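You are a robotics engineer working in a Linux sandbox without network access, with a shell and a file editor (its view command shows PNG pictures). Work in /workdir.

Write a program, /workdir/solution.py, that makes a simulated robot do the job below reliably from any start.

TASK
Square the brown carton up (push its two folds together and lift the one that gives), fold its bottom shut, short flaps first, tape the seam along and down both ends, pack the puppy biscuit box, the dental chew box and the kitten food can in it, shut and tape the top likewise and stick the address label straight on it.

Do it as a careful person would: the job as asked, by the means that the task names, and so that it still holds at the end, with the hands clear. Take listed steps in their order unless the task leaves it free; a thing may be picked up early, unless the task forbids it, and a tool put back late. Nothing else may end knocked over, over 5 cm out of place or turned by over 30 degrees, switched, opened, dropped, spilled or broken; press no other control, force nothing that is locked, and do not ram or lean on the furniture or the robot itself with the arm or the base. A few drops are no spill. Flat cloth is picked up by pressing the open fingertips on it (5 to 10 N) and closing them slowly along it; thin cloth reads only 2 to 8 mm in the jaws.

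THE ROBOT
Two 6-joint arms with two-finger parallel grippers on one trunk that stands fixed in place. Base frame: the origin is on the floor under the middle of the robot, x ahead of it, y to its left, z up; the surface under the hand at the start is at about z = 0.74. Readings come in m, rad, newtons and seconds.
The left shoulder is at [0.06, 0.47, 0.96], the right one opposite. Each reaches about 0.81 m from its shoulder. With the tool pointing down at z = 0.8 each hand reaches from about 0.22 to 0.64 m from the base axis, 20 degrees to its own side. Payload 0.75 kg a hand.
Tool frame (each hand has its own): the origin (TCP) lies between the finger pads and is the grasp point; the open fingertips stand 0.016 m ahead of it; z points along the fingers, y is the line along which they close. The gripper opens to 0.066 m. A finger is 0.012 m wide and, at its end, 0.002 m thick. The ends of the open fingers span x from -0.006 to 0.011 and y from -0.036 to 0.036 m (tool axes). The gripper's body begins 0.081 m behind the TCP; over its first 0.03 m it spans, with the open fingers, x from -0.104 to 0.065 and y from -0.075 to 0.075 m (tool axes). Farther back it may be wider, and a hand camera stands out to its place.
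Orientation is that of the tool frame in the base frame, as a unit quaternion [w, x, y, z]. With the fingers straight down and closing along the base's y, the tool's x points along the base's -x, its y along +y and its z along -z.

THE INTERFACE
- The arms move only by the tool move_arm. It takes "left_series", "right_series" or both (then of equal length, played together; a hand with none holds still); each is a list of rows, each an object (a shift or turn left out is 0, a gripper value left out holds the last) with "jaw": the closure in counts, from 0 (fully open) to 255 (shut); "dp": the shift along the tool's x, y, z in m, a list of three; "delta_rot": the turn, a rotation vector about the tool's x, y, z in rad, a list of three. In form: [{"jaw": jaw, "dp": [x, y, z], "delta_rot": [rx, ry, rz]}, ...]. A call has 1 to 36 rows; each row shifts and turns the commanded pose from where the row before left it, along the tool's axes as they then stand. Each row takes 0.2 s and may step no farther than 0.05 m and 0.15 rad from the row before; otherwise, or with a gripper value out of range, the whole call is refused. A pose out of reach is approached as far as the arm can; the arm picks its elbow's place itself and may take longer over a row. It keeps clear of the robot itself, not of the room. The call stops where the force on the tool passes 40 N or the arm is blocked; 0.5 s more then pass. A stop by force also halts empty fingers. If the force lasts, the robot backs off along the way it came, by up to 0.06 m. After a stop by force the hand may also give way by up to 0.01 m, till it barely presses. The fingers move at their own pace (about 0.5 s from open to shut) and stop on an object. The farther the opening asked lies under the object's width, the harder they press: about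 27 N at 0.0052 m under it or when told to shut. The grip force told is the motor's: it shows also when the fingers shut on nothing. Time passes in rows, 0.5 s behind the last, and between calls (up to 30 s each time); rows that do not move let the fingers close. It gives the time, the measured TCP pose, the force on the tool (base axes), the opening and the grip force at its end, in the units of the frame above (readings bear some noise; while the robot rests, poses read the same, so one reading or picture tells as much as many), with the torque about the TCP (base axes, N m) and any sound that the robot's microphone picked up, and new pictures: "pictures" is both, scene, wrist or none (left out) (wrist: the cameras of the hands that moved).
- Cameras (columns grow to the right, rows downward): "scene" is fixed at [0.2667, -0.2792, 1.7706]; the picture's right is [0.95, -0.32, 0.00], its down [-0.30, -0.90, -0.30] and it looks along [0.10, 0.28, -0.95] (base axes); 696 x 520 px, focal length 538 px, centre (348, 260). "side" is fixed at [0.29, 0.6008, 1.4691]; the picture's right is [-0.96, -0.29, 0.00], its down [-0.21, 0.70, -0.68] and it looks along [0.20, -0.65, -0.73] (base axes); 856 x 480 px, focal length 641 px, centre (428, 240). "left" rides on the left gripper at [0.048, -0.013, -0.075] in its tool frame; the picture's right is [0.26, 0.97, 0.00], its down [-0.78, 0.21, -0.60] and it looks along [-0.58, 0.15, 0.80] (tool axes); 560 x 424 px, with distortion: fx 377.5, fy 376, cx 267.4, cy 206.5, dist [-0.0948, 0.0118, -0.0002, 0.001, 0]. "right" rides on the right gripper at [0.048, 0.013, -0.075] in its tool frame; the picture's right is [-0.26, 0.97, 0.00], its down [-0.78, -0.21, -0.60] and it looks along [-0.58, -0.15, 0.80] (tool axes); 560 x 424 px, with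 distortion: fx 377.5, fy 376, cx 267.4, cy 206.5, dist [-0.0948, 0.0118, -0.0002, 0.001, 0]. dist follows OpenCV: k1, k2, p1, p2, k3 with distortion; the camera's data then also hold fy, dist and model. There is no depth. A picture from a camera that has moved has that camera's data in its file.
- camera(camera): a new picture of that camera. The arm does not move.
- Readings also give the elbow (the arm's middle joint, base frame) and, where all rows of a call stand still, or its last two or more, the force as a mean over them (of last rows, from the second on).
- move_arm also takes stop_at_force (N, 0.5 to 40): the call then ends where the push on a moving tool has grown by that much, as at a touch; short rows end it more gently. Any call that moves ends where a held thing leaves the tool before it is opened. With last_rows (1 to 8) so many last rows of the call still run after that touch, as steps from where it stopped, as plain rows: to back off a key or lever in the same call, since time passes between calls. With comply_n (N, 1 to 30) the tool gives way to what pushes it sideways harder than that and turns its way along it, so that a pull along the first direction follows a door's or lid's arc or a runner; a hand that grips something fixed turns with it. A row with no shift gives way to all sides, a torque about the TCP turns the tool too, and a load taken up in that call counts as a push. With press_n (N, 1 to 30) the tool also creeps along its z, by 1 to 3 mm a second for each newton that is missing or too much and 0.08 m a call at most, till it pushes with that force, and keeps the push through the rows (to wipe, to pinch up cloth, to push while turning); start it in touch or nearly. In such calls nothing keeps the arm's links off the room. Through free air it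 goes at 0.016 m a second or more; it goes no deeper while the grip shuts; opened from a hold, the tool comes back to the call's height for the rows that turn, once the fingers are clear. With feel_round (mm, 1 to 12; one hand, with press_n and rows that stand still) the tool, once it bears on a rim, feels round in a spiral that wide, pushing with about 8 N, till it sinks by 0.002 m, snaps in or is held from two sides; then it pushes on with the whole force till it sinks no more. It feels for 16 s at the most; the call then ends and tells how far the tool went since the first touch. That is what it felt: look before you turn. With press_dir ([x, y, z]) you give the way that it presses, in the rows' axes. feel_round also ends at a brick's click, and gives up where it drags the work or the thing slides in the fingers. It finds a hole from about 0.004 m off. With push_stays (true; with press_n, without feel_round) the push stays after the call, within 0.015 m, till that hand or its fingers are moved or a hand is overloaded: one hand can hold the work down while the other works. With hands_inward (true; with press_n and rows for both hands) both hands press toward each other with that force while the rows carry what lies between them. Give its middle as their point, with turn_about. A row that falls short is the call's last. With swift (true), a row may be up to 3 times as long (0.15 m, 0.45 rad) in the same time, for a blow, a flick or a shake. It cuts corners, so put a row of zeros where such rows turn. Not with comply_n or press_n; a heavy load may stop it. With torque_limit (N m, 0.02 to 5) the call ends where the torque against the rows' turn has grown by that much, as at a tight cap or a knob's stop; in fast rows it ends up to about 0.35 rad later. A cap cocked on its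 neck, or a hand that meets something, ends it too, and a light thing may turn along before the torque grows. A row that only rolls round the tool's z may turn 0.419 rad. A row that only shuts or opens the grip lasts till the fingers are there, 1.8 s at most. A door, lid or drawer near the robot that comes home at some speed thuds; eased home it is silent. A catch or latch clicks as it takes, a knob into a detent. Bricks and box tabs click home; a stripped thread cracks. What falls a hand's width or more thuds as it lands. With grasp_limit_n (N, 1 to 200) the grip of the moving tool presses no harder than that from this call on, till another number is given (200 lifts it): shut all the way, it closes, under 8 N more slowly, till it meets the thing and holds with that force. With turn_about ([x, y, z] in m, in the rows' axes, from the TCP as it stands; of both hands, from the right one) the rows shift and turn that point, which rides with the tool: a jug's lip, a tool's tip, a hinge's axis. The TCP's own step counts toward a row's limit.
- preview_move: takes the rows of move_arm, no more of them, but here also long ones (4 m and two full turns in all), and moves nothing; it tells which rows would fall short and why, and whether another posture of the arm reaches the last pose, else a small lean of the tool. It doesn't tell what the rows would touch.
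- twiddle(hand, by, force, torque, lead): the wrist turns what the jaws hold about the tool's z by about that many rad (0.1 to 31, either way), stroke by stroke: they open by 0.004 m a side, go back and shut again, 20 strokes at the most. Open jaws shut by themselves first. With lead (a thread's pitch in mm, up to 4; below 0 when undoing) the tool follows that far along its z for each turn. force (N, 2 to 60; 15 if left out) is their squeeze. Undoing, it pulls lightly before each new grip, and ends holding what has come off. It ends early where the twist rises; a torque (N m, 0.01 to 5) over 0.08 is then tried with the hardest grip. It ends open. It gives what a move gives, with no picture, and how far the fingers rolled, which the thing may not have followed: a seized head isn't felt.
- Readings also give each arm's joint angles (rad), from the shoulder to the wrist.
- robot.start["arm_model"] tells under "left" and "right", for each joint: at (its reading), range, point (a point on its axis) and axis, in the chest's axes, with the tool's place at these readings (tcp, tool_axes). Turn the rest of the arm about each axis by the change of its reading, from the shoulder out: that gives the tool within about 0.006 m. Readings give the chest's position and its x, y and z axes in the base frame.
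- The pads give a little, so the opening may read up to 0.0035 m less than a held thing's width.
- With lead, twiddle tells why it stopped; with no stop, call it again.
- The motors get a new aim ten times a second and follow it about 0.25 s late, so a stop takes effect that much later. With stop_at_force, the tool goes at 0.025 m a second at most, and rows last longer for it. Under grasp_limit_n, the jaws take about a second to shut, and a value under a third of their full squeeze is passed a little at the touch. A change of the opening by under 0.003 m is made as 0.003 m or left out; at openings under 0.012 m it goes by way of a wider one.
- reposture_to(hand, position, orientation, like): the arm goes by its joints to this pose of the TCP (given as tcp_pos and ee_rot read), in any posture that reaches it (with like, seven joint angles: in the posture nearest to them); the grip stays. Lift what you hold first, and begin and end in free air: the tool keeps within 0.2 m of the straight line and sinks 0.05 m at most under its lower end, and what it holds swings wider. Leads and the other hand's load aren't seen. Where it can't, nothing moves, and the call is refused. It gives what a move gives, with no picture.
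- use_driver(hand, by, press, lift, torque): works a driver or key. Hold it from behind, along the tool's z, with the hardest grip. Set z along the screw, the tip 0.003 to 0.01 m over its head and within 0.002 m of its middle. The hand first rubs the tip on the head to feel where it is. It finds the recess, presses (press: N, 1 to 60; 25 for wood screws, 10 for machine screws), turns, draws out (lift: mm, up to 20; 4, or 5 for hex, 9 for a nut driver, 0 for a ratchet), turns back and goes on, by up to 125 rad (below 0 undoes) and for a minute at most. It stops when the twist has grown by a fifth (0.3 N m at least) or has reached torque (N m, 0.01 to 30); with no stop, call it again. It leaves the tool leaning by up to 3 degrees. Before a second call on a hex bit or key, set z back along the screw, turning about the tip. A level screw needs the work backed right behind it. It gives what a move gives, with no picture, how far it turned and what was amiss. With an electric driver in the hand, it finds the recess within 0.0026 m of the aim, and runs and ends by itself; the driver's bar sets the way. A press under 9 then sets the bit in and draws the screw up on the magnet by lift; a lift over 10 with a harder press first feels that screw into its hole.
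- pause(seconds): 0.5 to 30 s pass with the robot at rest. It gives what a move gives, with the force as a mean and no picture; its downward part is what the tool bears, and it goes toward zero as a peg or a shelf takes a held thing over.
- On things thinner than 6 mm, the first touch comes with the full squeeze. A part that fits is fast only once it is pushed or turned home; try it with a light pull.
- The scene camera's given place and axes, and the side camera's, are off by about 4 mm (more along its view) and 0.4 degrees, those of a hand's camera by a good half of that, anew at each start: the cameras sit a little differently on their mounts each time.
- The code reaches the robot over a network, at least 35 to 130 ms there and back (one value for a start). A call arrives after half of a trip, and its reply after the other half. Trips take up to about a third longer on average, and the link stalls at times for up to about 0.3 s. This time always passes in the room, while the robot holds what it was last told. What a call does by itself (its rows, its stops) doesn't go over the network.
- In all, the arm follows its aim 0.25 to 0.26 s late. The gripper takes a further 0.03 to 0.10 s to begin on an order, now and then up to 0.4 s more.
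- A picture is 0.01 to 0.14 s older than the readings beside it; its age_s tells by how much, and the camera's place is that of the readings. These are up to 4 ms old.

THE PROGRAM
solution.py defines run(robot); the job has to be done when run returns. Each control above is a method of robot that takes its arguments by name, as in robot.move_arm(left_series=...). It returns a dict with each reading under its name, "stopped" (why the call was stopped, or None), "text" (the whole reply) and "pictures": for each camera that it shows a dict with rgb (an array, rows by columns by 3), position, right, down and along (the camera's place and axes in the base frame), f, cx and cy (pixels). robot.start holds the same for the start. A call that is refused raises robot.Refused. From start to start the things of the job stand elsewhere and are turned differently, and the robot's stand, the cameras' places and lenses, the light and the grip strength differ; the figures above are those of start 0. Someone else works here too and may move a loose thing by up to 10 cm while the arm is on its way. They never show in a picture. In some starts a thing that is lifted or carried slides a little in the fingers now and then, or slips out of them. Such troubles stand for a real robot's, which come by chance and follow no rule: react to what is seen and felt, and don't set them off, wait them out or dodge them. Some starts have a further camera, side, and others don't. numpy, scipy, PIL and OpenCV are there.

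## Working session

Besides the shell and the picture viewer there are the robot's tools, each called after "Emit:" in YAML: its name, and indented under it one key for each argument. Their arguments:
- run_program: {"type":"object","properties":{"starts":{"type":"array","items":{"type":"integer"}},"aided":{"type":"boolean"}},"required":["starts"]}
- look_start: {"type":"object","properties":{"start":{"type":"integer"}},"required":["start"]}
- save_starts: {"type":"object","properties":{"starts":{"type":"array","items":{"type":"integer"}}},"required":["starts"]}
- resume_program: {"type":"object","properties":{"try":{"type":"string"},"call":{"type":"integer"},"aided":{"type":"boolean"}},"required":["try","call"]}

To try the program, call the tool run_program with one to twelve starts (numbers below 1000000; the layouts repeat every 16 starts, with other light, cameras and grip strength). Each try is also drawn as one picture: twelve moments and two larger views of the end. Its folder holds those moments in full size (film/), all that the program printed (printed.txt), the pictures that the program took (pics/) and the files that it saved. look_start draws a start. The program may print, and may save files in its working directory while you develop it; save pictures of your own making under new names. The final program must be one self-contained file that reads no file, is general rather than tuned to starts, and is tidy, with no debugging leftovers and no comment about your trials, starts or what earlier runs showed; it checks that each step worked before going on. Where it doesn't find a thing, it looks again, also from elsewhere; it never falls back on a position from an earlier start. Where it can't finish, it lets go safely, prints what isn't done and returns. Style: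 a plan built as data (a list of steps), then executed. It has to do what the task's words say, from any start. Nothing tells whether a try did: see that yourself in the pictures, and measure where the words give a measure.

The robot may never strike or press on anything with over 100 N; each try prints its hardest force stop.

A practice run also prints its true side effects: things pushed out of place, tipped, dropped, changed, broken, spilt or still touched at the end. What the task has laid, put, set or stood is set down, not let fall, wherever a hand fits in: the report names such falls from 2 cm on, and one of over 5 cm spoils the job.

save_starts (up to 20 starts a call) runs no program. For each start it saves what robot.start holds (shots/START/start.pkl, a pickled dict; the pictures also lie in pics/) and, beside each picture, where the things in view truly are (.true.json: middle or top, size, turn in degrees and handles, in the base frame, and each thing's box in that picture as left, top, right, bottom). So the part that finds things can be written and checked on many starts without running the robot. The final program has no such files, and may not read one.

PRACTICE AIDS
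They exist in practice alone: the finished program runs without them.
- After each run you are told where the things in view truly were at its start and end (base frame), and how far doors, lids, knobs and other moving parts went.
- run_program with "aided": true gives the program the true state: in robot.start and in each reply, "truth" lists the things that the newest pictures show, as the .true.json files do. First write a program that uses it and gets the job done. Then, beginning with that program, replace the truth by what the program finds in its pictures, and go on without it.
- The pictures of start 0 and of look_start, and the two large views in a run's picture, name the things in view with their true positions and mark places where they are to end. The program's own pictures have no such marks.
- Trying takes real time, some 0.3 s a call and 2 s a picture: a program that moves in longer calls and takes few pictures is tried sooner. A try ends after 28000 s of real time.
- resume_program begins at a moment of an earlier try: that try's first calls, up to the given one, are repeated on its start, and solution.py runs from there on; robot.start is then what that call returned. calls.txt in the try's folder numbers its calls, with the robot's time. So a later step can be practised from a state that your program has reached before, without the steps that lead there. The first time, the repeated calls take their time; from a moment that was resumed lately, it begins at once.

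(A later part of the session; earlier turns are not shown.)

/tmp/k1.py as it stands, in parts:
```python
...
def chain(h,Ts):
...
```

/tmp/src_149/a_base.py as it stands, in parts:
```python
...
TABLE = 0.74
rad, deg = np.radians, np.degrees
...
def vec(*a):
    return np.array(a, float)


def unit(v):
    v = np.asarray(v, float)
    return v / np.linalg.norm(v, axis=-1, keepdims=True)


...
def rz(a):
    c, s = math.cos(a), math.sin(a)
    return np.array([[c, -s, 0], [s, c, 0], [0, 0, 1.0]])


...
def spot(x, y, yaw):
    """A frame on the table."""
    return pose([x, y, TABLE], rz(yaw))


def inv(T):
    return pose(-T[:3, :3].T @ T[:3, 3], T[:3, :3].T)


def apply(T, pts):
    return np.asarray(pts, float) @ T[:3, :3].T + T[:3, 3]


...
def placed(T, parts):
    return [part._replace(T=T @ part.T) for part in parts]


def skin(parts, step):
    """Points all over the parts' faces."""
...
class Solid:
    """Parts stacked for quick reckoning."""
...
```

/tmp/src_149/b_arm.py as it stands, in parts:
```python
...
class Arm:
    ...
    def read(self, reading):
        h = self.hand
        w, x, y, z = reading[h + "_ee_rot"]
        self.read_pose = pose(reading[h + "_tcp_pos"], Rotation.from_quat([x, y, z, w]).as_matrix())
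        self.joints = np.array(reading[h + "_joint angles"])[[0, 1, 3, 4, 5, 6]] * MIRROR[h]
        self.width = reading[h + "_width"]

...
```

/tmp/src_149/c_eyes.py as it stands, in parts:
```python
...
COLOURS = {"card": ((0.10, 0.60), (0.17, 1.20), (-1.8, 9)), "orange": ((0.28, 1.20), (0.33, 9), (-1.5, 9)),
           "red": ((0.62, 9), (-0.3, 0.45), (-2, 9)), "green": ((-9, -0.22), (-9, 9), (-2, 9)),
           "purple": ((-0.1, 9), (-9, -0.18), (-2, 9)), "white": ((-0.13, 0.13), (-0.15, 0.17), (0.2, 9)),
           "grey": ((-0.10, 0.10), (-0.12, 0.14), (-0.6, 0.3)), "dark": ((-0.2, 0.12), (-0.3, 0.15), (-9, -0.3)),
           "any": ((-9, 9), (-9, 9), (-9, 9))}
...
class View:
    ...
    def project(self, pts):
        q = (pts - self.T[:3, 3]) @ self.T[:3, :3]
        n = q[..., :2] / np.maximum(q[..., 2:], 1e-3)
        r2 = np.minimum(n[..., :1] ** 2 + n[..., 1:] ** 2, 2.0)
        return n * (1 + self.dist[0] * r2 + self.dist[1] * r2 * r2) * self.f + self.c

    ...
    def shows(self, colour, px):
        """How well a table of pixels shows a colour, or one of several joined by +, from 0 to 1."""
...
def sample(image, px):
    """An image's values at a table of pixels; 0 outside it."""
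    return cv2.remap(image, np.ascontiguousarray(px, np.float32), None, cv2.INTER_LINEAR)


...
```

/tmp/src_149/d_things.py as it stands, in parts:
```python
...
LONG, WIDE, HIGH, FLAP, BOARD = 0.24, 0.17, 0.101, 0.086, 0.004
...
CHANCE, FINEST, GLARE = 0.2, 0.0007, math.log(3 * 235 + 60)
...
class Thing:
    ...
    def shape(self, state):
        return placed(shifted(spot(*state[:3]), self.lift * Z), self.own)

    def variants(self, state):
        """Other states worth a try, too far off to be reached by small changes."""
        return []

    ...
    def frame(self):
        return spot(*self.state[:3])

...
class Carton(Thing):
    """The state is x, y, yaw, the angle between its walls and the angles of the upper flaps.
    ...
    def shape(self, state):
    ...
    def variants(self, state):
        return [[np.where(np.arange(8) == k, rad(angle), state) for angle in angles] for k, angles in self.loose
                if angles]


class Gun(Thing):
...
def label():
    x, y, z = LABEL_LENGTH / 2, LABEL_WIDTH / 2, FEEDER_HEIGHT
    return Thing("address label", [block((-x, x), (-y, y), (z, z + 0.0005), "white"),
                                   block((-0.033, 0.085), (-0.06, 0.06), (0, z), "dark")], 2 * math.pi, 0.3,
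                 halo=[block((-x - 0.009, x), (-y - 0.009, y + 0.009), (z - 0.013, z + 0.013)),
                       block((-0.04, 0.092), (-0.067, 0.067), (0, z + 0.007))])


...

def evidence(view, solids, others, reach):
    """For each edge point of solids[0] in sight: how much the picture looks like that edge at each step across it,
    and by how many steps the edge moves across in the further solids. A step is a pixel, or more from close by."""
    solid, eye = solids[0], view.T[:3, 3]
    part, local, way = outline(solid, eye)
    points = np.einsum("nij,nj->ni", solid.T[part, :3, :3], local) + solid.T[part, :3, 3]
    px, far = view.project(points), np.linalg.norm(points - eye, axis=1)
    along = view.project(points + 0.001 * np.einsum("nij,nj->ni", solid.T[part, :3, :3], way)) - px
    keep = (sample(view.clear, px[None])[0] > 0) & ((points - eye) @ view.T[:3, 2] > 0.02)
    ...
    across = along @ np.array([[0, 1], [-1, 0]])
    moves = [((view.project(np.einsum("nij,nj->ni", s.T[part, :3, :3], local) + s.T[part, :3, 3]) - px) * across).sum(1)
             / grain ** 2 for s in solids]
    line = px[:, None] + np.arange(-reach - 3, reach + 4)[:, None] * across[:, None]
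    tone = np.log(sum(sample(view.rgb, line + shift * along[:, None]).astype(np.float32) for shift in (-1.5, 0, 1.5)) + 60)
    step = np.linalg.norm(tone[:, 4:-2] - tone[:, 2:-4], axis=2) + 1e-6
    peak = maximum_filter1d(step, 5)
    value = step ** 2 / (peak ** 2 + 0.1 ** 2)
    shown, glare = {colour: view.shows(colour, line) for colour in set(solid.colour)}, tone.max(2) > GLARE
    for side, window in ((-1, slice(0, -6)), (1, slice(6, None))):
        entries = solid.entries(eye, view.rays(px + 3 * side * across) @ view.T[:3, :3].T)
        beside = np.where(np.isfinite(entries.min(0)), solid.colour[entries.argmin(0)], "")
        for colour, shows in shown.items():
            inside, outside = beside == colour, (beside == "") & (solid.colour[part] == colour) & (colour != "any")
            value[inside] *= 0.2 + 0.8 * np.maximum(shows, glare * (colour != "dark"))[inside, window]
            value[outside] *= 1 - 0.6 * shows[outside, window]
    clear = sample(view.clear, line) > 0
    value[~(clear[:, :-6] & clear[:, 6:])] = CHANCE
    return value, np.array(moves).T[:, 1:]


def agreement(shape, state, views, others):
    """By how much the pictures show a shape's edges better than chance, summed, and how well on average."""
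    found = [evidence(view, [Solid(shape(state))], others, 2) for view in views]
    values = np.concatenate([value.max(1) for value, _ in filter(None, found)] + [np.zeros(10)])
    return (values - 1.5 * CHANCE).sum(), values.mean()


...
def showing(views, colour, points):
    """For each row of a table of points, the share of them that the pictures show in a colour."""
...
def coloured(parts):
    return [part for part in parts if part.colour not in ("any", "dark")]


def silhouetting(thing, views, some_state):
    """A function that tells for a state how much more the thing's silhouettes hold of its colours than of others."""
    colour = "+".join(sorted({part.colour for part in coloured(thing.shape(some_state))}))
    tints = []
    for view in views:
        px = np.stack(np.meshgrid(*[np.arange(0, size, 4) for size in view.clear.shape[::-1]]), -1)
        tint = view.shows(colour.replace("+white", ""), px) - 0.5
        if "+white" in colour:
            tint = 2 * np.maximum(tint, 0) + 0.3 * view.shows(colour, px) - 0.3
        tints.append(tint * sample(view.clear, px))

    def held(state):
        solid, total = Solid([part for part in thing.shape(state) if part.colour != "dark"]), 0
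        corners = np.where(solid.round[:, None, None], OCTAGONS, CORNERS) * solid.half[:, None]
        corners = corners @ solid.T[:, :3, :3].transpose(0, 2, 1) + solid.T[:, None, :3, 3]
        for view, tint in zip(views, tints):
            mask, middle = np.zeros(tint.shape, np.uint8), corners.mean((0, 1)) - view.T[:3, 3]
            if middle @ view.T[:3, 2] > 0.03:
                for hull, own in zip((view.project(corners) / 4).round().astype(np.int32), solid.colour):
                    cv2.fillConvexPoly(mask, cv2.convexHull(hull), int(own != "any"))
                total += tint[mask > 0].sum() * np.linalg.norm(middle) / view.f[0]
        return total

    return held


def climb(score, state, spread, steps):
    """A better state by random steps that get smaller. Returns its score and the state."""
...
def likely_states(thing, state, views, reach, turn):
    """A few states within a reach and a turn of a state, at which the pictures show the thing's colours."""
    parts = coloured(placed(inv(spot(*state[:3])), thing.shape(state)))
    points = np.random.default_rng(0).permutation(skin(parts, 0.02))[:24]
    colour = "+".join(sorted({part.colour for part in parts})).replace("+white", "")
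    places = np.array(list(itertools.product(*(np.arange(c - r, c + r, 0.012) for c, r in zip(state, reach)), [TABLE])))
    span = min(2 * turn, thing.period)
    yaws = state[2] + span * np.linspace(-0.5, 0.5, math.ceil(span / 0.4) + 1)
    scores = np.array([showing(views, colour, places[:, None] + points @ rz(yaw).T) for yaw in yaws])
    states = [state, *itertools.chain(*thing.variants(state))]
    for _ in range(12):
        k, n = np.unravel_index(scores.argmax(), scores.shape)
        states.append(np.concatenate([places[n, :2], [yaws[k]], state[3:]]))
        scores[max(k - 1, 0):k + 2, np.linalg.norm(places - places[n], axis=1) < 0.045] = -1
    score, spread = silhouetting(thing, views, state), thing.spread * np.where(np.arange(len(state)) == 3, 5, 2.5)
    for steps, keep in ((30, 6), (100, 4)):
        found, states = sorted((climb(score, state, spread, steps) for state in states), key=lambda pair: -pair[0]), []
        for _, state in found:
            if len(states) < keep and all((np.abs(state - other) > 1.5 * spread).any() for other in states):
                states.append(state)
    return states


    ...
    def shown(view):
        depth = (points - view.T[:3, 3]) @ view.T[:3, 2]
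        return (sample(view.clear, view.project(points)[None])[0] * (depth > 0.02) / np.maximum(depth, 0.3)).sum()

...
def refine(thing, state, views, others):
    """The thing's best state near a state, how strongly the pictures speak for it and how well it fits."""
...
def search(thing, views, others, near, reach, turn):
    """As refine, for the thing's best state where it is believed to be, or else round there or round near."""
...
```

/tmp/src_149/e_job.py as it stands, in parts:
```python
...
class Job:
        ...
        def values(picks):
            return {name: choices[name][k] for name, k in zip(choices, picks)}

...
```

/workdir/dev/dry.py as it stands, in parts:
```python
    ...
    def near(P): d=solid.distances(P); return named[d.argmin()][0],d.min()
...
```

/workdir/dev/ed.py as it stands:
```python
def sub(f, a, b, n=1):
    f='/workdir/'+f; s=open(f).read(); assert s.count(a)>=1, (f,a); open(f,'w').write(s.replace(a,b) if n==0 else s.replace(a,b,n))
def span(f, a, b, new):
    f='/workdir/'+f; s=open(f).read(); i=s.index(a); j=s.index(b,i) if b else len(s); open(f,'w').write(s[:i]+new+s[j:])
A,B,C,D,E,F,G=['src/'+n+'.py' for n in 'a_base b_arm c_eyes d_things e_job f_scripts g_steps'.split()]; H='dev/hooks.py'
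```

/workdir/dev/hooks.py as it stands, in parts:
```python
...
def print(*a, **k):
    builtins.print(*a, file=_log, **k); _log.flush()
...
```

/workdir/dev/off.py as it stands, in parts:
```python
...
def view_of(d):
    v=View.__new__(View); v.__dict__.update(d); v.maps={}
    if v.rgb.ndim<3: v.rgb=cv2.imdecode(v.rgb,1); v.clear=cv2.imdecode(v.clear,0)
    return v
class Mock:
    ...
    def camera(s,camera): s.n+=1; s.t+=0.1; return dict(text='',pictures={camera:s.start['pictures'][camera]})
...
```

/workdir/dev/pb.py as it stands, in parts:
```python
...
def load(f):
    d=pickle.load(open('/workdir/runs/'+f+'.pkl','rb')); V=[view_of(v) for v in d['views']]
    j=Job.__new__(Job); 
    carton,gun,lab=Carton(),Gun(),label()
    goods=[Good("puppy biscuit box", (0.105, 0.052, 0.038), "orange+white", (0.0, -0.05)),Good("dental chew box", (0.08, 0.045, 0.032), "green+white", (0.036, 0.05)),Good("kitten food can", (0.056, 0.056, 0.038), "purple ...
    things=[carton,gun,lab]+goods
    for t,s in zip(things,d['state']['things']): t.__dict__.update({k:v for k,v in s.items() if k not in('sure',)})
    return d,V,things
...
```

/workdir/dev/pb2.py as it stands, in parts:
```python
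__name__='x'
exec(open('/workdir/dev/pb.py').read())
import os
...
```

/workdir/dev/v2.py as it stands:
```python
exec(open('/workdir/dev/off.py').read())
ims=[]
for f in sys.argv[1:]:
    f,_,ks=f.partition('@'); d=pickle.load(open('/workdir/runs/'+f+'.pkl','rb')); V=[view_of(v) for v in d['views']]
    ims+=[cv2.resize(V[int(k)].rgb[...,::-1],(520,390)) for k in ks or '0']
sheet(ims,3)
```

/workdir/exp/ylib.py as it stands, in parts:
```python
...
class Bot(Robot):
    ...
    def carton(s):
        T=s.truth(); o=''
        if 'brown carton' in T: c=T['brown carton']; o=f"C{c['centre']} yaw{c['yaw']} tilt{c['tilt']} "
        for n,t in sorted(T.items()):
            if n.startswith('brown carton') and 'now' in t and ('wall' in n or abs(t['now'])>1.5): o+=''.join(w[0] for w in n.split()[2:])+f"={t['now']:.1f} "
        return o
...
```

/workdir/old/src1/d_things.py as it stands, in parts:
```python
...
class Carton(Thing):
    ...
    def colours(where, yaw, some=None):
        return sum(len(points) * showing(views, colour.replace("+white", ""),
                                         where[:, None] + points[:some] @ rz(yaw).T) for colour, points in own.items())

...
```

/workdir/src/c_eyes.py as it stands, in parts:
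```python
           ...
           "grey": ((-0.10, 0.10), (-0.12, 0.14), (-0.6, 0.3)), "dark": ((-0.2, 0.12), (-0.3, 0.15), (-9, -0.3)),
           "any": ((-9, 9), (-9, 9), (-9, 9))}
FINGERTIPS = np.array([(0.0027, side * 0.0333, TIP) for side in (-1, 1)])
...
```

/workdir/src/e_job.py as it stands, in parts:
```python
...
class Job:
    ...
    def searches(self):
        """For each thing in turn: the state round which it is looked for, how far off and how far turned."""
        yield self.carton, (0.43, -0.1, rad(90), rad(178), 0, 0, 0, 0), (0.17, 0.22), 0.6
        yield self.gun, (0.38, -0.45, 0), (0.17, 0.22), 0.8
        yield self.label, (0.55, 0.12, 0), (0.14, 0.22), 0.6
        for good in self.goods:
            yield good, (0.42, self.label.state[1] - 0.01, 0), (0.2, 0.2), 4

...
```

```bash
cd /workdir && cat > dev/pb3.py <<'E'
__name__='x'
exec(open('/workdir/dev/pb.py').read())
import re,random as R
src=open('/workdir/src/d_things.py').read()
ev=src[src.index('def evidence'):src.index('def agreement')]
old=evidence
COLOURS['pale']=((-0.1,0.3),(-0.1,0.45),(0.25,9))
exec(ev.replace('def evidence','def ev1').replace('tone.max(2) > GLARE','np.maximum(tone.max(2) > GLARE, view.shows("pale", line) * any("+" in c for c in solid.colour))'))
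def setup(k):
    global evidence
    evidence=[old,ev1,ev1][k]
    COLOURS['orange']=((0.28,1.2),(0.33,9),(-1.5,9)) if k<2 else ((0.25,1.2),(0.22,9),(-1.5,9))
L=[]
for f in sorted(glob.glob('/workdir/runs/1[34]*/log.txt')):
    for l in open(f):
        m=re.match(r'  see\[(\d+)\] (puppy|kitten|dental)\D+ q(0\.\d+)/\d+ (.*)',l)
        if m and (float(m[3])<0.6 or 'NOT' in m[4]) and m[1]!='30' and ('start400' not in f or int(m[1])<240): L.append((f.split('/')[-2],m[1],m[2],m[3],m[4][:40]))
print(len(L)); R.seed(0)
part=int(sys.argv[1])
for run,n,who,q,rest in L[part::2][:32]:
    try: d,V,things=load(f'{run}/look{n}')
    except Exception as e: continue
    k=3+['puppy','dental','kitten'].index(who); g=things[k]; t=d['truth'].get(g.name)
    if d['name']!=g.name: continue
    others=[Solid([p for x in things if x is not g and x.name in d['state']['names'] for p in x.parts])]
    st=g.state.copy(); tag='est'
    if t and 'start400' not in run: st=vec(*t['centre'][:2],rad(t['yaw'])); tag=f"true z{t['centre'][2]} t{t.get('tilt')}"
    o=[]
    for k in range(3):
        setup(k)
        for v in V: v.maps={}
        o.append(refine(g,st,V,others)[2])
    print(run,n,who,q,np.round(o,2),tag,'NF' if 'NOT' in rest else '',flush=True)
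E
(python3 dev/pb3.py 0 > /tmp/p0 2>&1 & python3 dev/pb3.py 1 > /tmp/p1 2>&1; wait); cat /tmp/p0 /tmp/p1 | cut -c1-100
```

```text
98
130_start1 220 puppy 0.44 [0.8 0.8 0.8] true z0.759 t0 NF
130_start1 226 puppy 0.47 [0.76 0.8  0.8 ] true z0.759 t0 
130_start13 221 puppy 0.57 [0.55 0.79 0.8 ] true z0.759 t0 
130_start13 278 dental 0.59 [0.56 0.67 0.67] true z0.763 t5 
130_start19 334 kitten 0.53 [0.54 0.54 0.54] true z0.768 t90 NF
130_start19 346 kitten 0.58 [0.59 0.59 0.59] true z0.768 t90 NF
130_start19 370 kitten 0.54 [0.52 0.52 0.52] true z0.768 t90 NF
130_start19 382 kitten 0.56 [0.56 0.56 0.56] true z0.768 t90 NF
130_start20 213 puppy 0.51 [0.55 0.63 0.7 ] true z0.759 t0 
130_start20 243 puppy 0.45 [0.57 0.62 0.66] true z0.759 t0 
130_start22 283 puppy 0.52 [0.52 0.63 0.63] true z0.759 t0 
130_start28 266 puppy 0.47 [0.51 0.49 0.58] true z0.759 t0 
130_start28 306 puppy 0.51 [0.51 0.51 0.58] true z0.759 t0 
130_start5 233 puppy 0.56 [0.53 0.54 0.5 ] true z0.766 t0 
132_start1 245 puppy 0.51 [0.56 0.78 0.79] true z0.759 t0 
132_start20 230 puppy 0.43 [0.48 0.58 0.66] true z0.759 t0 NF
132_start20 275 puppy 0.55 [0.52 0.52 0.5 ] true z0.766 t0 
132_start28 222 puppy 0.49 [0.53 0.53 0.53] true z0.759 t0 
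132_start40 213 puppy 0.50 [0.77 0.76 0.76] true z0.759 t0 
132_start40 232 puppy 0.50 [0.6  0.76 0.76] true z0.759 t0 
132_start40 251 puppy 0.50 [0.5  0.75 0.75] true z0.759 t0 
132_start40 270 puppy 0.41 [0.77 0.77 0.77] true z0.759 t0 NF
132_start40 276 puppy 0.40 [0.51 0.76 0.76] true z0.759 t0 NF
132_start40 282 puppy 0.40 [0.6  0.77 0.77] true z0.759 t0 NF
132_start40 288 puppy 0.39 [0.58 0.77 0.77] true z0.759 t0 NF
132_start40 306 puppy 0.52 [0.65 0.71 0.74] true z0.759 t0 
132_start40 312 puppy 0.54 [0.69 0.73 0.76] true z0.759 t0 
132_start40 318 puppy 0.54 [0.7  0.73 0.76] true z0.759 t0 
132_start40 324 puppy 0.54 [0.53 0.71 0.75] true z0.759 t0 
132_start40 330 puppy 0.54 [0.68 0.72 0.76] true z0.759 t0 
136_start100 49 puppy 0.51 [0.46 0.57 0.63] true z0.759 t0 
136_start100 317 puppy 0.59 [0.57 0.57 0.54] true z0.766 t0 
98
130_start1 224 puppy 0.48 [0.6  0.61 0.79] true z0.759 t0 
130_start1 322 kitten 0.59 [0.65 0.65 0.65] true z0.766 t8 NF
130_start13 238 puppy 0.58 [0.54 0.51 0.49] true z0.766 t0 
130_start19 294 dental 0.59 [0.56 0.56 0.56] true z0.763 t4 
130_start19 340 kitten 0.56 [0.55 0.55 0.55] true z0.768 t90 NF
130_start19 352 kitten 0.56 [0.58 0.58 0.58] true z0.768 t90 NF
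130_start19 376 kitten 0.51 [0.51 0.51 0.51] true z0.768 t90 NF
130_start19 388 kitten 0.49 [0.48 0.48 0.48] true z0.768 t90 NF
130_start20 221 puppy 0.46 [0.6  0.64 0.65] true z0.759 t0 
130_start20 258 puppy 0.53 [0.58 0.59 0.58] true z0.759 t0 
130_start28 246 puppy 0.48 [0.51 0.51 0.56] true z0.759 t0 
130_start28 286 puppy 0.49 [0.51 0.48 0.55] true z0.759 t0 
130_start5 202 puppy 0.52 [0.72 0.78 0.79] true z0.759 t0 
130_start9 207 puppy 0.58 [0.64 0.66 0.77] true z0.759 t0 
132_start20 210 puppy 0.52 [0.54 0.64 0.7 ] true z0.759 t0 
132_start20 234 puppy 0.53 [0.67 0.7  0.72] true z0.759 t0 
132_start20 284 dental 0.56 [0.56 0.56 0.56] true z0.756 t0 
132_start40 211 puppy 0.56 [0.61 0.68 0.76] true z0.759 t0 
132_start40 230 puppy 0.58 [0.68 0.73 0.77] true z0.759 t0 
132_start40 249 puppy 0.57 [0.58 0.69 0.77] true z0.759 t0 
132_start40 268 puppy 0.57 [0.65 0.72 0.77] true z0.759 t0 
132_start40 274 puppy 0.54 [0.69 0.72 0.76] true z0.759 t0 
132_start40 280 puppy 0.54 [0.61 0.71 0.75] true z0.759 t0 
132_start40 286 puppy 0.54 [0.62 0.71 0.75] true z0.759 t0 
132_start40 292 puppy 0.54 [0.69 0.73 0.76] true z0.759 t0 
132_start40 308 puppy 0.38 [0.55 0.77 0.77] true z0.759 t0 NF
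132_start40 314 puppy 0.38 [0.42 0.75 0.75] true z0.759 t0 NF
132_start40 320 puppy 0.40 [0.61 0.77 0.77] true z0.759 t0 NF
132_start40 326 puppy 0.39 [0.68 0.77 0.77] true z0.759 t0 NF
136_start1 424 kitten 0.44 [0.85 0.85 0.85] true z0.766 t0 
136_start100 265 puppy 0.50 [0.45 0.52 0.59] true z0.759 t0 
136_start108 391 puppy 0.58 [0.55 0.55 0.53] true z0.766 t0 
```

```bash
cd /workdir && python3 - <<'E'
import sys; sys.path.insert(0,'dev')
from ed import *
sub(C,'''           "any": ((-9, 9), (-9, 9), (-9, 9))}''','''           "pale": ((-0.13, 0.5), (-0.15, 0.6), (0.22, 9)), "any": ((-9, 9), (-9, 9), (-9, 9))}''')
sub(D,'''    shown, glare = {colour: view.shows(colour, line) for colour in set(solid.colour)}, tone.max(2) > GLARE
''','''    shown = {colour: (view.shows(colour, line),
                      np.maximum(view.shows(glossy(colour), line), (tone.max(2) > GLARE) * (colour != "dark")))
             for colour in set(solid.colour)}
''')
sub(D,'''        for colour, shows in shown.items():''','''        for colour, (shows, may_show) in shown.items():''')
sub(D,'''0.8 * np.maximum(shows, glare * (colour != "dark"))[inside, window]''','''0.8 * may_show[inside, window]''')
sub(D,'''def evidence(view''','''def glossy(colour):
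    """What a colour may look like in bright light, which makes printed packs pale."""
    return colour.replace("+white", "+pale")


def evidence(view''')
sub(D,'0.3 * view.shows(colour, px) - 0.3','0.3 * view.shows(glossy(colour), px) - 0.3')
sub(D,'''    score, spread = silhouetting(thing, views, state), thing.spread * np.where(np.arange(len(state)) == 3, 5, 2.5)
''','''    held, spread = silhouetting(thing, views, state), thing.spread * np.where(np.arange(len(state)) == 3, 5, 2.5)

    def score(other):
        return held(other) if (np.abs(other - states_middle)[:2] < np.add(reach, 0.01)).all() else -math.inf

''')
sub(D,'''    states = [state, *itertools.chain(*thing.variants(state))]
''','''    states_middle, states = state, [state, *itertools.chain(*thing.variants(state))]
''')
sub(E,'''(0.42, self.label.state[1] - 0.01, 0), (0.2, 0.2), 4''','''(0.42, self.label.state[1] - 0.01, 0), (0.2, 0.15), 4''')
E
sed -n '/^def likely_states/,/^def best_views/p' src/d_things.py
cat > dev/pb4.py <<'E'
__name__='x'
exec(open('/workdir/dev/pb.py').read())
seen={}
for f in sorted(glob.glob('/workdir/runs/1[2-4]*/look30.pkl')):
    run=f.split('/')[-2]; seen[run.split('start')[1]]=run
runs=list(seen.values())[::-1][int(sys.argv[1])::2]
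for run in runs:
    d,V,things=load(run+'/look30')
    if things[2].state is None: continue
    for g in things[3:]: g.state=None
    o=run
    for g in things[3:int(sys.argv[2])]:
        st,s,q=search(g,V,[Solid([p for x in things if x is not g for p in x.parts])],vec(0.42,things[2].state[1]-0.01,0),(0.2,0.15),4); g.state=st
        t=d['truth'].get(g.name); e=np.linalg.norm(st[:2]-t['centre'][:2]) if t and st is not None else -1
        o+=f' {q:.2f}'+(f' ERR{e:.3f}' if not 0<=e<0.02 else '')
    print(o,flush=True)
E
(timeout 550 python3 dev/pb4.py 0 4 > /tmp/p0 2>&1 & timeout 550 python3 dev/pb4.py 1 4 > /tmp/p1 2>&1; wait); cat /tmp/p0 /tmp/p1 | sed 's/_start/:/' | sort -k2 | tr '\n' ';'
```

```text
def likely_states(thing, state, views, reach, turn):
    """A few states within a reach and a turn of a state, at which the pictures show the thing's colours."""
    parts = coloured(placed(inv(spot(*state[:3])), thing.shape(state)))
    points = np.random.default_rng(0).permutation(skin(parts, 0.02))[:24]
    colour = "+".join(sorted({part.colour for part in parts})).replace("+white", "")
    places = np.array(list(itertools.product(*(np.arange(c - r, c + r, 0.012) for c, r in zip(state, reach)), [TABLE])))
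    span = min(2 * turn, thing.period)
    yaws = state[2] + span * np.linspace(-0.5, 0.5, math.ceil(span / 0.4) + 1)
    scores = np.array([showing(views, colour, places[:, None] + points @ rz(yaw).T) for yaw in yaws])
    states_middle, states = state, [state, *itertools.chain(*thing.variants(state))]
    for _ in range(12):
        k, n = np.unravel_index(scores.argmax(), scores.shape)
        states.append(np.concatenate([places[n, :2], [yaws[k]], state[3:]]))
        scores[max(k - 1, 0):k + 2, np.linalg.norm(places - places[n], axis=1) < 0.045] = -1
    held, spread = silhouetting(thing, views, state), thing.spread * np.where(np.arange(len(state)) == 3, 5, 2.5)

    def score(other):
        return held(other) if (np.abs(other - states_middle)[:2] < np.add(reach, 0.01)).all() else -math.inf

    for steps, keep in ((30, 6), (100, 4)):
        found, states = sorted((climb(score, state, spread, steps) for state in states), key=lambda pair: -pair[0]), []
        for _, state in found:
            if len(states) < keep and all((np.abs(state - other) > 1.5 * spread).any() for other in states):
                states.append(state)
    return states


def best_views(views, parts, count=5):
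149:411 0.63;144:304 0.65;124:11 0.67;136:43 0.67;141:208 0.68;136:100 0.69;141:212 0.71;132:20 0.72;149:400 0.72;132:32 0.73;136:108 0.73;124:4 0.74;147:308 0.74;144:315 0.75;149:404 0.75;124:12 0.76;136:110 0.77;124:0 0.78;132:28 0.78;132:9 0.78;149:407 0.78;141:201 0.79;141:206 0.79;141:215 0.79;144:313 0.79;148:312 0.79;149:409 0.79;130:5 0.81;132:14 0.81;144:310 0.81;144:318 0.81;144:319 0.81;136:111 0.82;149:408 0.82;132:7 0.83;149:405 0.83;124:8 0.84;130:10 0.84;130:15 0.84;136:40 0.84;141:204 0.84;147:305 0.84;130:13 0.85;132:19 0.85;141:202 0.85;141:213 0.85;136:106 0.86;148:314 0.86;149:401 0.86;136:115 0.87;141:205 0.87;141:214 0.87;149:403 0.87;149:410 0.87;124:2 0.88;136:1 0.88;136:114 0.88;141:211 0.88;132:22 0.89;144:307 0.89;148:306 0.89;149:402 0.89;149:406 0.89;136:102 0.90;136:34 0.90;124:3 0.91;124:6 0.91;141:210 0.91;
```

```bash
cd /workdir && python3 - <<'E'
import sys; sys.path.insert(0,'dev')
from ed import *
span(D,'def likely_states','def best_views','''def likely_states(thing, near, views, reach, turn):
    """A few states within about a reach and a turn of the state near, at which the pictures show the thing's colours."""
    parts = coloured(placed(inv(spot(*near[:3])), thing.shape(near)))
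    points = np.random.default_rng(0).permutation(skin(parts, 0.02))[:24]
    colour = "+".join(sorted({part.colour for part in parts})).replace("+white", "")
    places = np.array(list(itertools.product(*(np.arange(c - r, c + r, 0.012) for c, r in zip(near, reach)), [TABLE])))
    span = min(2 * turn, thing.period)
    yaws = near[2] + span * np.linspace(-0.5, 0.5, math.ceil(span / 0.4) + 1)
    scores = np.array([showing(views, colour, places[:, None] + points @ rz(yaw).T) for yaw in yaws])
    states = [near, *itertools.chain(*thing.variants(near))]
    for _ in range(12):
        k, n = np.unravel_index(scores.argmax(), scores.shape)
        states.append(np.concatenate([places[n, :2], [yaws[k]], near[3:]]))
        scores[max(k - 1, 0):k + 2, np.linalg.norm(places - places[n], axis=1) < 0.045] = -1
    held, spread = silhouetting(thing, views, near), thing.spread * np.where(np.arange(len(near)) == 3, 5, 2.5)

    def score(state):
        return held(state) if (np.abs(state - near)[:2] < np.add(reach, 0.05)).all() else -math.inf

    for steps, keep in ((30, 6), (100, 4)):
        found, states = sorted((climb(score, state, spread, steps) for state in states), key=lambda pair: -pair[0]), []
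        for _, state in found:
            if len(states) < keep and all((np.abs(state - other) > 1.5 * spread).any() for other in states):
                states.append(state)
    return states


''')
E
grep -c "def best_views" src/d_things.py; sed -n '/^def best_views/,+2p' src/d_things.py
(timeout 550 python3 dev/pb4.py 0 6 > /tmp/p0 2>&1 & timeout 550 python3 dev/pb4.py 1 6 > /tmp/p1 2>&1; wait); cat /tmp/p0 /tmp/p1 | wc -l;  cat /tmp/p0 /tmp/p1 | grep "ERR\| 0.[3456]"
```

```text
1
def best_views(views, parts, count=5):
    """The pictures that show the most of some parts."""
    points = skin(parts, 0.03)
68
149_start411 0.63 0.84 0.82
141_start213 0.85 0.68 0.77
141_start208 0.68 0.81 0.81
136_start43 0.67 0.87 0.82
124_start11 0.67 0.87 0.81
144_start304 0.65 0.75 0.83
136_start100 0.69 0.75 0.80
132_start20 0.72 0.67 0.80
```

```bash
cd /workdir && grep -n "STEP\|CHECK\|Trouble\|see\[\|grip\[" runs/149_start411/log.txt | sed -n 1,200p | cut -c1-175 | awk '/STEP 5/{p=1} p'; ls runs/149_start411/*.pkl | tr '\n' ' ' | sed 's/runs.149_start411.//g'
```

```text
133:STEP 5 tape the bottom [193] t=462.1
136:  see[195] tape gun q0.77/1 [408,-545] 10 err[5,2] -1.6 z0.769 t0
144:  grip[208] [57,-2,15] 48.2 sw-0.7 q0.68 err handle[9,2,-2] centre[8,0,-2]
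148:  see[213] brown carton q0.66/1 [395,-111] [-34,90,90,90,90,90] err[10,8,1] -0.7 | C[336,-191,876] y-33 t90 wall=88 bb=90 fb=90 lb=90 rb=90 
171:  see[241] tape gun q0.78/1 [409,-544] 9 err[6,2] -1.7 z0.769 t0
172:  see[246] brown carton q0.65/1 [386,-114] [-35,90,90,90,90,90] err[8,2,1] -0.2 | C[326,-187,876] y-35 t90 wall=88 bb=90 fb=90 lb=90 rb=90 
173:  CHECK FAILED
176:  see[248] tape gun q0.78/1 [408,-544] 9 err[5,2] -1.8 z0.769 t0
184:  grip[261] [55,-3,14] 48.3 sw-0.2 q0.67 err handle[11,0,-2] centre[8,-1,-3]
188:  see[266] brown carton q0.66/1 [387,-114] [-36,90,90,90,90,90] err[10,7,1] -0.6 | C[326,-190,876] y-35 t90 wall=88 bb=90 fb=90 ft=3 lb=90 rb=90 
211:  see[294] tape gun q0.78/1 [413,-546] 10 err[6,3] -0.8 z0.769 t0
212:  see[299] brown carton q0.64/1 [382,-114] [-35,90,90,90,90,90] err[7,2,1] 0.0 | C[323,-185,876] y-35 t90 wall=88 bb=90 fb=90 lb=90 rb=90 
213:  CHECK FAILED
216:  see[301] tape gun q0.77/1 [413,-546] 10 err[6,3] -0.8 z0.769 t0
224:  grip[314] [63,0,16] 48.7 sw-0.4 q0.59 err handle[9,2,2] centre[7,2,2]
228:  see[319] brown carton q0.67/1 [385,-113] [-36,90,90,90,90,90] err[11,6,1] -0.8 | C[323,-188,876] y-35 t90 wall=88 bb=90 fb=90 lb=90 rb=90 
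252:  see[347] tape gun q0.78/1 [409,-545] 9 err[6,2] -0.8 z0.769 t0
253:  see[352] brown carton q0.65/1 [377,-113] [-37,90,90,90,90,90] err[8,2,1] -0.5 | C[315,-183,876] y-37 t90 wall=88 bb=90 fb=90 lb=90 rb=90 
254:  CHECK FAILED
257:  see[354] tape gun q0.79/1 [409,-545] 9 err[6,2] -0.8 z0.769 t0
265:  grip[367] [59,-2,17] 49.6 sw-0.6 q0.61 err handle[10,2,-2] centre[7,1,-2]
269:  see[372] brown carton q0.67/1 [379,-114] [-38,90,90,90,90,90] err[11,7,1] -0.8 | C[314,-188,876] y-37 t90 wall=88 bb=90 fb=90 ft=3 lb=90 rb=90 
292:  see[400] tape gun q0.78/1 [411,-546] 9 err[6,2] -1.6 z0.769 t0
293:  see[405] brown carton q0.65/1 [371,-115] [-39,90,90,90,90,90] err[8,2,1] -0.4 | C[306,-183,876] y-39 t90 wall=88 bb=90 fb=90 lb=90 rb=90 
294:  CHECK FAILED
grip208.pkl grip261.pkl grip314.pkl grip367.pkl look110.pkl look112.pkl look120.pkl look123.pkl look136.pkl look154.pkl look163.pkl look173.pkl look193.pkl look195.pkl look213.pkl look241.pkl look246.pkl look248.pkl look266.pkl look294.pkl look299.pkl look30.pkl look301.pkl look319.pkl look33.pkl look347.pkl look352.pkl look354.pkl look372.pkl look400.pkl look405.pkl look49.pkl look54.pkl look59.pkl look64.pkl look69.pkl look74.pkl look79.pkl look87.pkl look94.pkl look97.pkl state.pkl 
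```

```bash
cd /workdir && cat dev/tails.py | head -40; sed -n 148,171p runs/149_start411/log.txt | cut -c1-170; python3 dev/v2.py 149_start411/look246@012 149_start411/look405@012
```

```text
exec(open('/workdir/dev/off.py').read())
import re, glob
rows=[]; ims=[]
for run in sorted(sum([glob.glob('/workdir/runs/'+g) for g in sys.argv[1:]],[])):
    try: L=open(run+'/log.txt').read().split('\n')
    except: continue
    st=0; near=[]
    for l in L:
        m=re.match(r'STEP (\d+)',l)
        if m: step=int(m[1])
        m=re.search(r'g\[\d+\] goal\[-13[5-7],.*true\[(.*?)\]',l)
        if m: near=m[1]+' goal '+re.search(r'goal\[(.*?)\]',l)[1]+' m '+re.search(r' m\[(.*?)\]',l)[1]
        if 'snap' in l: st=1
        m=re.search(r'see\[(\d+)\] brown carton q',l)
        if m and st and 'NOT' not in l:
            st=0
            try: d=pickle.load(open(run+f'/look{m[1]}.pkl','rb'))
            except: continue
            V=[view_of(v) for v in d['views']]; c=Carton(); c.__dict__.update(d['state']['things'][0]); K=c.frame
            def best(P,face):
                out=None
                for v in V:
                    px=v.project(apply(K,P.reshape(-1,3))).reshape(*P.shape[:2],2)
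                    ok=sample(v.clear,px)>0; s=unit(v.T[:3,3]-apply(K,P.mean((0,1))))@K[:3,:3]@face
                    sc=ok.mean()**3*s
                    if out is None or sc>out[0]: out=(sc,sample(v.rgb,px)*ok[...,None])
                return out[1]
            ys=np.arange(-0.07,0.07,0.002)
            top=best(np.array([[(x,y,c.top) for y in ys] for x in np.arange(-0.12,0.12,0.002)]),Z)
            ends=[best(np.array([[(s*(LONG/2+BOARD),y,c.top-z) for y in ys] for z in np.arange(0,0.07,0.002)]),s*X) for s in (-1,1)]
            im=np.vstack([ends[0][::-1],top,ends[1]])[...,::-1].astype(np.uint8).copy()
            im[35-13,:4]=255; im[155+12,:4]=255; im[::4,35]=0
            im=cv2.resize(im,None,fx=1.6,fy=1.6); cv2.putText(im,run.split('/')[-1].replace('_start','.')+f':{step}',(2,150),0,0.42,(255,255,255),1)
            ims.append(im); print(run.split('/')[-1],step,near,np.round(np.degrees(c.state[4:])))
n=13
ims+=[0*ims[0]]*(-len(ims)%n)
cv2.imwrite('/workdir/v/m.png',np.vstack([np.hstack([np.pad(i,((2,2),(2,2),(0,0))) for i in ims[k:k+n]]) for k in range(0,len(ims),n)]))
  see[213] brown carton q0.66/1 [395,-111] [-34,90,90,90,90,90] err[10,8,1] -0.7 | C[336,-191,876] y-33 t90 wall=88 bb=90 fb=90 lb=90 rb=90 
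  plan taping 0.0 
   g[215] goal[157,2,-45] m[3,1,-3] true[153,5,-45] off[0,0,0] p0 F[-1,1,-2] w22 lm[-2,0,-6] 
   g[216] goal[145,2,-45] m[-7,0,6] true[142,4,-41] off[-2,0,2] p6 F[7,5,-3] w23 lm[-2,0,-6] rip
   g[217] goal[145,2,-10] m[-15,2,3] true[142,4,-12] off[-7,0,2] p7 F[1,-4,-8] w23 lm[-2,0,-6] rip
   g[218] goal[116,8,22] m[-4,1,6] true[110,11,28] off[-7,0,2] p0 F[2,4,-2] w22 lm[-2,0,-6] 
   g[219] goal[93,8,13] m[0,-5,-3] true[92,2,9] off[-4,-1,-2] p8 F[1,4,3] w22 lm[-2,1,-6] rip, rip
   g[220] goal[60,8,13] m[1,-1,-3] true[60,3,10] off[-4,2,-3] p8 F[1,4,4] w22 lm[-2,1,-6] rip
   g[221] goal[27,8,13] m[2,0,-3] true[27,4,10] off[-5,3,-3] p8 F[1,3,3] w22 lm[-2,1,-6] rip
   g[222] goal[-7,8,13] m[4,6,-3] true[-6,10,10] off[-6,3,-3] p8 F[2,-4,6] w22 lm[-2,1,-6] rip
   g[223] goal[-1,9,13] m[-6,-4,-3] true[-9,3,10] off[-9,-1,-3] p8 F[0,4,4] w22 lm[0,1,-6] 
   g[225] goal[-2,11,13] m[-7,-5,-2] true[-9,3,10] off[-9,-1,-3] p8 F[0,2,4] w22 lm[-4,2,-4] 
   g[226] goal[-41,11,13] m[0,2,-3] true[-41,8,10] off[-9,-1,-3] p8 F[3,-2,3] w22 lm[-5,1,-4] rip
   g[227] goal[-82,11,12] m[-2,-1,-4] true[-80,8,11] off[-9,-2,-3] p8 F[3,-3,3] w22 lm[-5,1,-4] rip, rip
   g[229] goal[-135,9,-18] m[-6,-2,-7] true[-140,3,-23] off[-8,-1,-4] p0 F[4,-4,-4] w22 lm[-5,1,-4] rip
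   g[230] goal[-124,9,-18] m[-1,-1,4] true[-129,-5,-22] off[-4,0,1] p7 F[-11,3,-4] w23 lm[-5,1,-4] rip
   g[232] goal[-232,1,35] m[-1,3,0] true[-253,5,32] off[-4,0,1] p0 F[4,-4,-7] w23 lm[-1,-1,2] rip,snap
  plan laying_the_gun_down 0.0 
   .[236] r[646,-527,798] m[1,0,-1] F[1,0,-2] w22 C[326,-187,876] y-35 t90 wall=88 bb=90 fb=90 lb=90 rb=90  
   .[237] r[473,-532,760] m[1,-1,1] F[-2,0,0] w22 C[326,-187,876] y-35 t90 wall=88 bb=90 fb=90 lb=90 rb=90  
   .[238] r[473,-532,748] m[-1,-2,0] F[-3,0,2] w22 C[326,-187,876] y-35 t90 wall=88 bb=90 fb=90 lb=90 rb=90  
   .[239] r[473,-532,748] m[0,-2,0] F[-2,1,1] w46 C[326,-187,876] y-35 t90 wall=88 bb=90 fb=90 lb=90 rb=90  
   .[240] r[473,-532,878] m[0,-2,2] F[0,1,-2] w66 C[326,-187,876] y-35 t90 wall=88 bb=90 fb=90 lb=90 rb=90  
  see[241] tape gun q0.78/1 [409,-544] 9 err[6,2] -1.7 z0.769 t0
```

View /workdir/v/m.png

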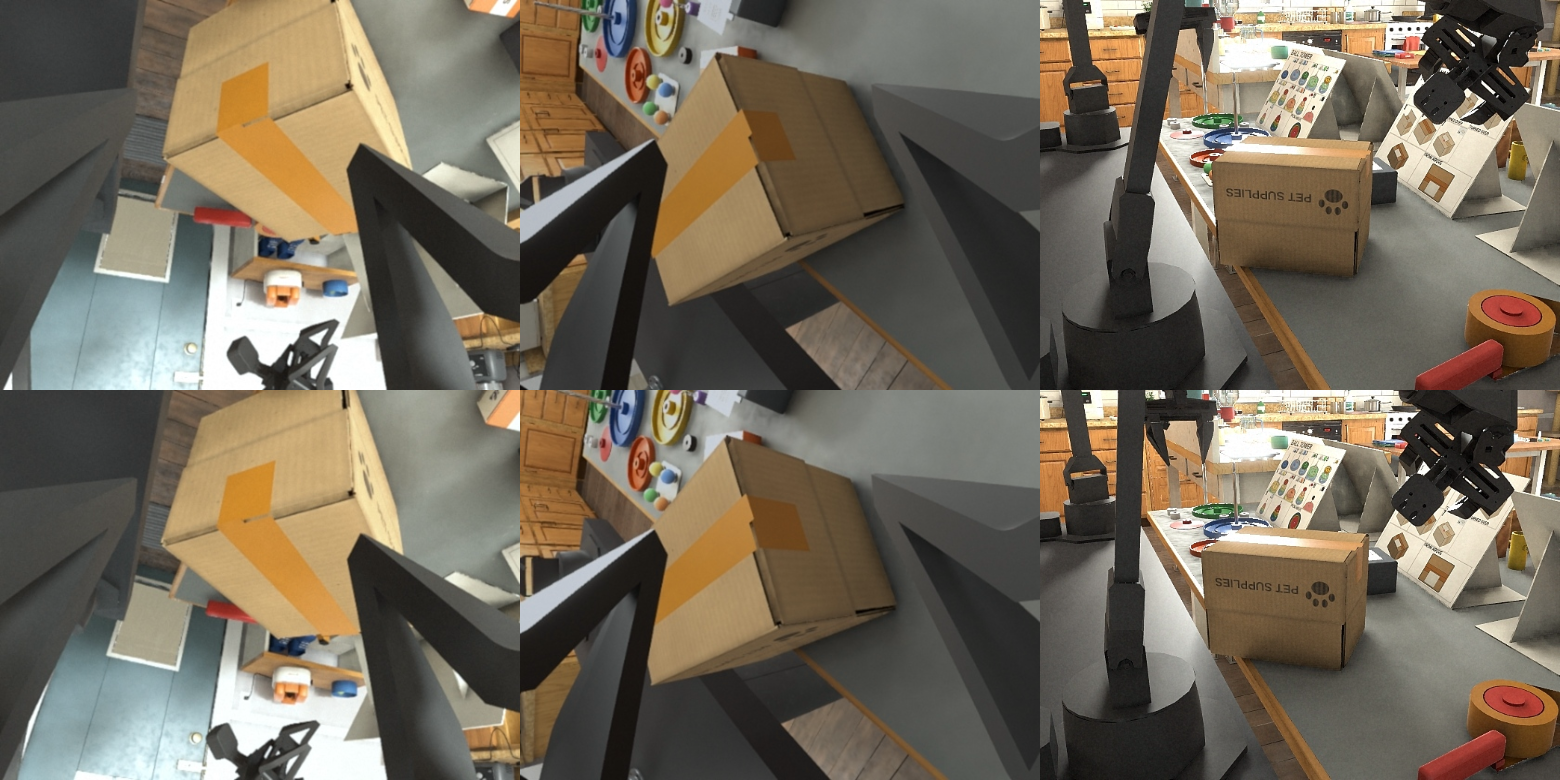

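```bash
cd /workdir && cat > dev/it.py <<'E'
exec(open('/workdir/dev/off.py').read())
import re
def table(carton,views):
    end=LONG/2+BOARD; out=[]
    places = [(x, carton.top, Z) for x in np.linspace(-0.1, 0.1, 5)]
    places += [(side * end, carton.top - down, side * X) for side in (-1, 1) for down in (0.014, 0.026)]
    for x, z, face in places:
        line, found = apply(carton.frame, [(x, y, z) for y in (-0.06, 0.06, -0.005, 0.005)]), []
        for view in views:
            px = view.project(line)[None]; c=unit(view.T[:3, 3] - line[2]) @ carton.frame[:3, :3] @ face
            if sample(view.clear, px).all() and c > 0.25:
                rgb=sample(cv2.blur(view.rgb, (5, 5)), px)[0]
                _, green, blue = np.log(rgb + 8.0).T
                found.append((view.camera[:2],round(float(min((green - blue)[2:]) - min((green - blue)[:2])),2),int(rgb[2:,1].max()),round(float(c),2)))
        out.append(found)
    return out
for run in sorted(sum([glob.glob('/workdir/runs/'+g) for g in sys.argv[1:]],[])):
    st=0
    for l in open(run+'/log.txt'):
        if 'snap' in l: st=1
        m=re.search(r'see\[(\d+)\] brown carton q',l)
        if m and st and 'NOT' not in l:
            st=0
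            try: d=pickle.load(open(run+f'/look{m[1]}.pkl','rb'))
            except: continue
            V=[view_of(v) for v in d['views']]; c=Carton(); c.__dict__.update(d['state']['things'][0])
            T=table(c,V); print(run.split('/')[-1],m[1],' '.join('--' if not f else f'{max(x[1] for x in f):.2f}' for f in T), [ (k,f) for k,f in enumerate(T) if f and max(x[1] for x in f)<0.2])
E
python3 dev/it.py '149_*' '144_*' | cut -c1-220
```

```text
144_start304 172 0.27 0.29 0.32 0.31 0.34 -- -- -- -- []
144_start304 464 0.53 0.63 0.48 0.58 0.51 0.58 0.55 -0.01 0.35 [(7, [('ri', -0.01, 129, 0.61)])]
144_start304 516 0.55 0.56 0.59 0.57 0.49 0.59 0.58 0.32 0.30 []
144_start305 184 0.54 0.37 0.68 0.53 0.47 0.67 0.64 0.33 0.33 []
144_start305 489 0.05 0.01 0.01 0.01 0.01 0.03 0.04 -- -- [(0, [('sc', 0.05, 125, 0.42), ('si', -0.03, 88, 0.74)]), (1, [('sc', 0.01, 198, 0.41), ('si', -0.0, 91, 0.74)]), (2, [('sc', 0.01, 196, 0.4), ('si', -0.02, 95, 0
144_start306 193 0.58 0.59 0.52 0.49 0.46 0.65 0.62 0.37 0.35 []
144_start306 468 0.56 0.41 0.44 0.45 0.48 0.65 0.64 0.36 0.36 []
144_start307 175 0.56 0.55 0.53 0.55 0.50 0.66 0.65 0.27 0.25 []
144_start307 500 0.53 0.53 0.53 0.52 0.50 0.64 0.59 0.30 0.32 []
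144_start308 186 0.48 0.32 0.31 0.52 0.43 0.61 0.59 0.42 0.43 []
144_start308 521 0.51 0.55 0.51 0.53 0.46 0.51 0.43 0.40 0.43 []
144_start310 188 0.56 0.54 0.63 0.58 0.56 0.72 0.72 0.35 0.32 []
144_start310 594 0.62 0.60 0.55 0.59 0.56 0.69 0.67 0.33 0.34 []
144_start312 194 0.53 -0.25 -0.29 0.55 0.49 0.66 0.64 0.42 0.41 [(1, [('sc', -0.25, 250, 0.25)]), (2, [('sc', -0.29, 250, 0.25)])]
144_start312 247 0.55 0.57 0.61 0.55 0.45 0.65 0.66 0.41 0.39 []
144_start312 524 0.56 0.56 0.56 0.56 0.49 0.59 0.59 0.40 0.35 []
144_start313 175 0.51 0.49 0.50 0.55 0.50 0.65 0.63 0.28 0.29 []
144_start313 488 0.54 0.58 0.53 0.55 0.49 0.60 0.56 0.34 0.31 []
144_start314 175 0.48 0.44 0.47 0.51 0.45 0.62 0.64 0.32 0.34 []
144_start314 459 0.52 0.44 0.55 0.52 0.43 0.60 0.57 0.33 0.36 []
144_start315 175 0.50 0.50 0.53 0.54 0.53 0.64 0.62 0.40 0.39 []
144_start315 449 0.54 0.53 0.52 0.57 0.55 0.56 0.58 0.41 0.40 []
144_start318 199 0.46 0.46 0.42 0.41 0.33 0.68 0.64 0.40 0.39 []
144_start318 496 0.51 0.50 0.42 0.45 0.39 0.55 0.56 0.37 0.37 []
144_start319 195 0.55 0.22 0.23 0.49 0.34 0.66 0.64 0.36 0.34 []
144_start319 526 0.58 0.59 0.52 0.55 0.45 0.63 0.59 0.35 0.34 []
149_start400 176 0.51 -- 0.60 0.56 0.50 0.66 0.66 0.40 0.42 []
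149_start401 185 0.55 0.55 0.39 0.48 0.44 0.66 0.66 0.33 0.32 []
149_start401 472 0.55 0.58 0.49 0.53 0.47 0.64 0.63 0.32 0.32 []
149_start402 193 0.54 0.55 0.61 0.58 0.55 0.68 0.66 0.33 0.34 []
149_start402 471 0.52 0.52 0.61 0.54 0.48 0.66 0.61 0.39 0.40 []
149_start404 187 0.48 0.43 0.59 0.56 0.48 0.64 0.62 0.38 0.39 []
149_start404 484 0.49 0.52 0.57 0.60 0.54 0.59 0.53 0.46 0.42 []
149_start405 174 0.55 0.53 0.60 0.58 0.52 0.68 0.69 0.32 0.35 []
149_start405 460 0.54 0.51 0.58 0.59 0.52 0.62 0.60 0.38 0.36 []
149_start406 186 0.56 0.59 0.49 0.51 0.51 0.64 0.63 0.35 0.32 []
149_start406 460 0.55 0.55 0.48 0.48 0.47 0.59 0.60 0.29 0.29 []
149_start407 175 0.50 0.50 0.51 0.51 0.54 0.66 0.64 0.32 0.32 []
149_start407 504 0.54 0.55 0.53 0.51 0.51 0.60 0.59 0.35 0.30 []
149_start408 194 0.53 0.51 0.50 0.51 0.49 0.67 0.61 0.42 0.42 []
149_start408 472 0.50 0.52 0.56 0.57 0.47 0.55 0.53 0.39 0.36 []
149_start409 216 0.51 0.50 0.48 0.54 0.51 0.65 0.63 0.29 0.29 []
149_start409 542 0.51 0.53 0.52 0.57 0.51 0.61 0.56 0.37 0.33 []
149_start410 175 0.53 0.52 0.52 0.57 0.50 0.64 0.64 0.35 0.31 []
149_start410 477 0.51 0.53 0.54 0.55 0.49 0.61 0.65 0.32 0.31 []
149_start411 246 0.44 0.11 0.05 0.51 0.41 0.69 0.66 0.38 0.37 [(1, [('sc', -0.15, 240, 0.27), ('si', 0.11, 127, 0.48)]), (2, [('sc', -0.1, 227, 0.27), ('si', 0.05, 135, 0.47)])]
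149_start411 299 0.46 0.12 0.06 0.47 0.37 0.70 0.65 0.37 0.36 [(1, [('sc', -0.17, 245, 0.27), ('si', 0.12, 125, 0.48)]), (2, [('sc', -0.13, 233, 0.27), ('si', 0.06, 135, 0.47)])]
149_start411 352 0.44 0.12 0.11 0.48 0.39 0.69 0.69 0.38 0.35 [(1, [('sc', -0.16, 243, 0.27), ('si', 0.12, 128, 0.48)]), (2, [('sc', -0.15, 229, 0.27), ('si', 0.11, 133, 0.47)])]
149_start411 405 0.44 0.15 0.09 0.46 0.35 0.70 0.70 0.36 0.35 [(1, [('sc', -0.14, 239, 0.27), ('si', 0.15, 124, 0.48)]), (2, [('sc', -0.15, 234, 0.27), ('si', 0.09, 135, 0.47)])]
```

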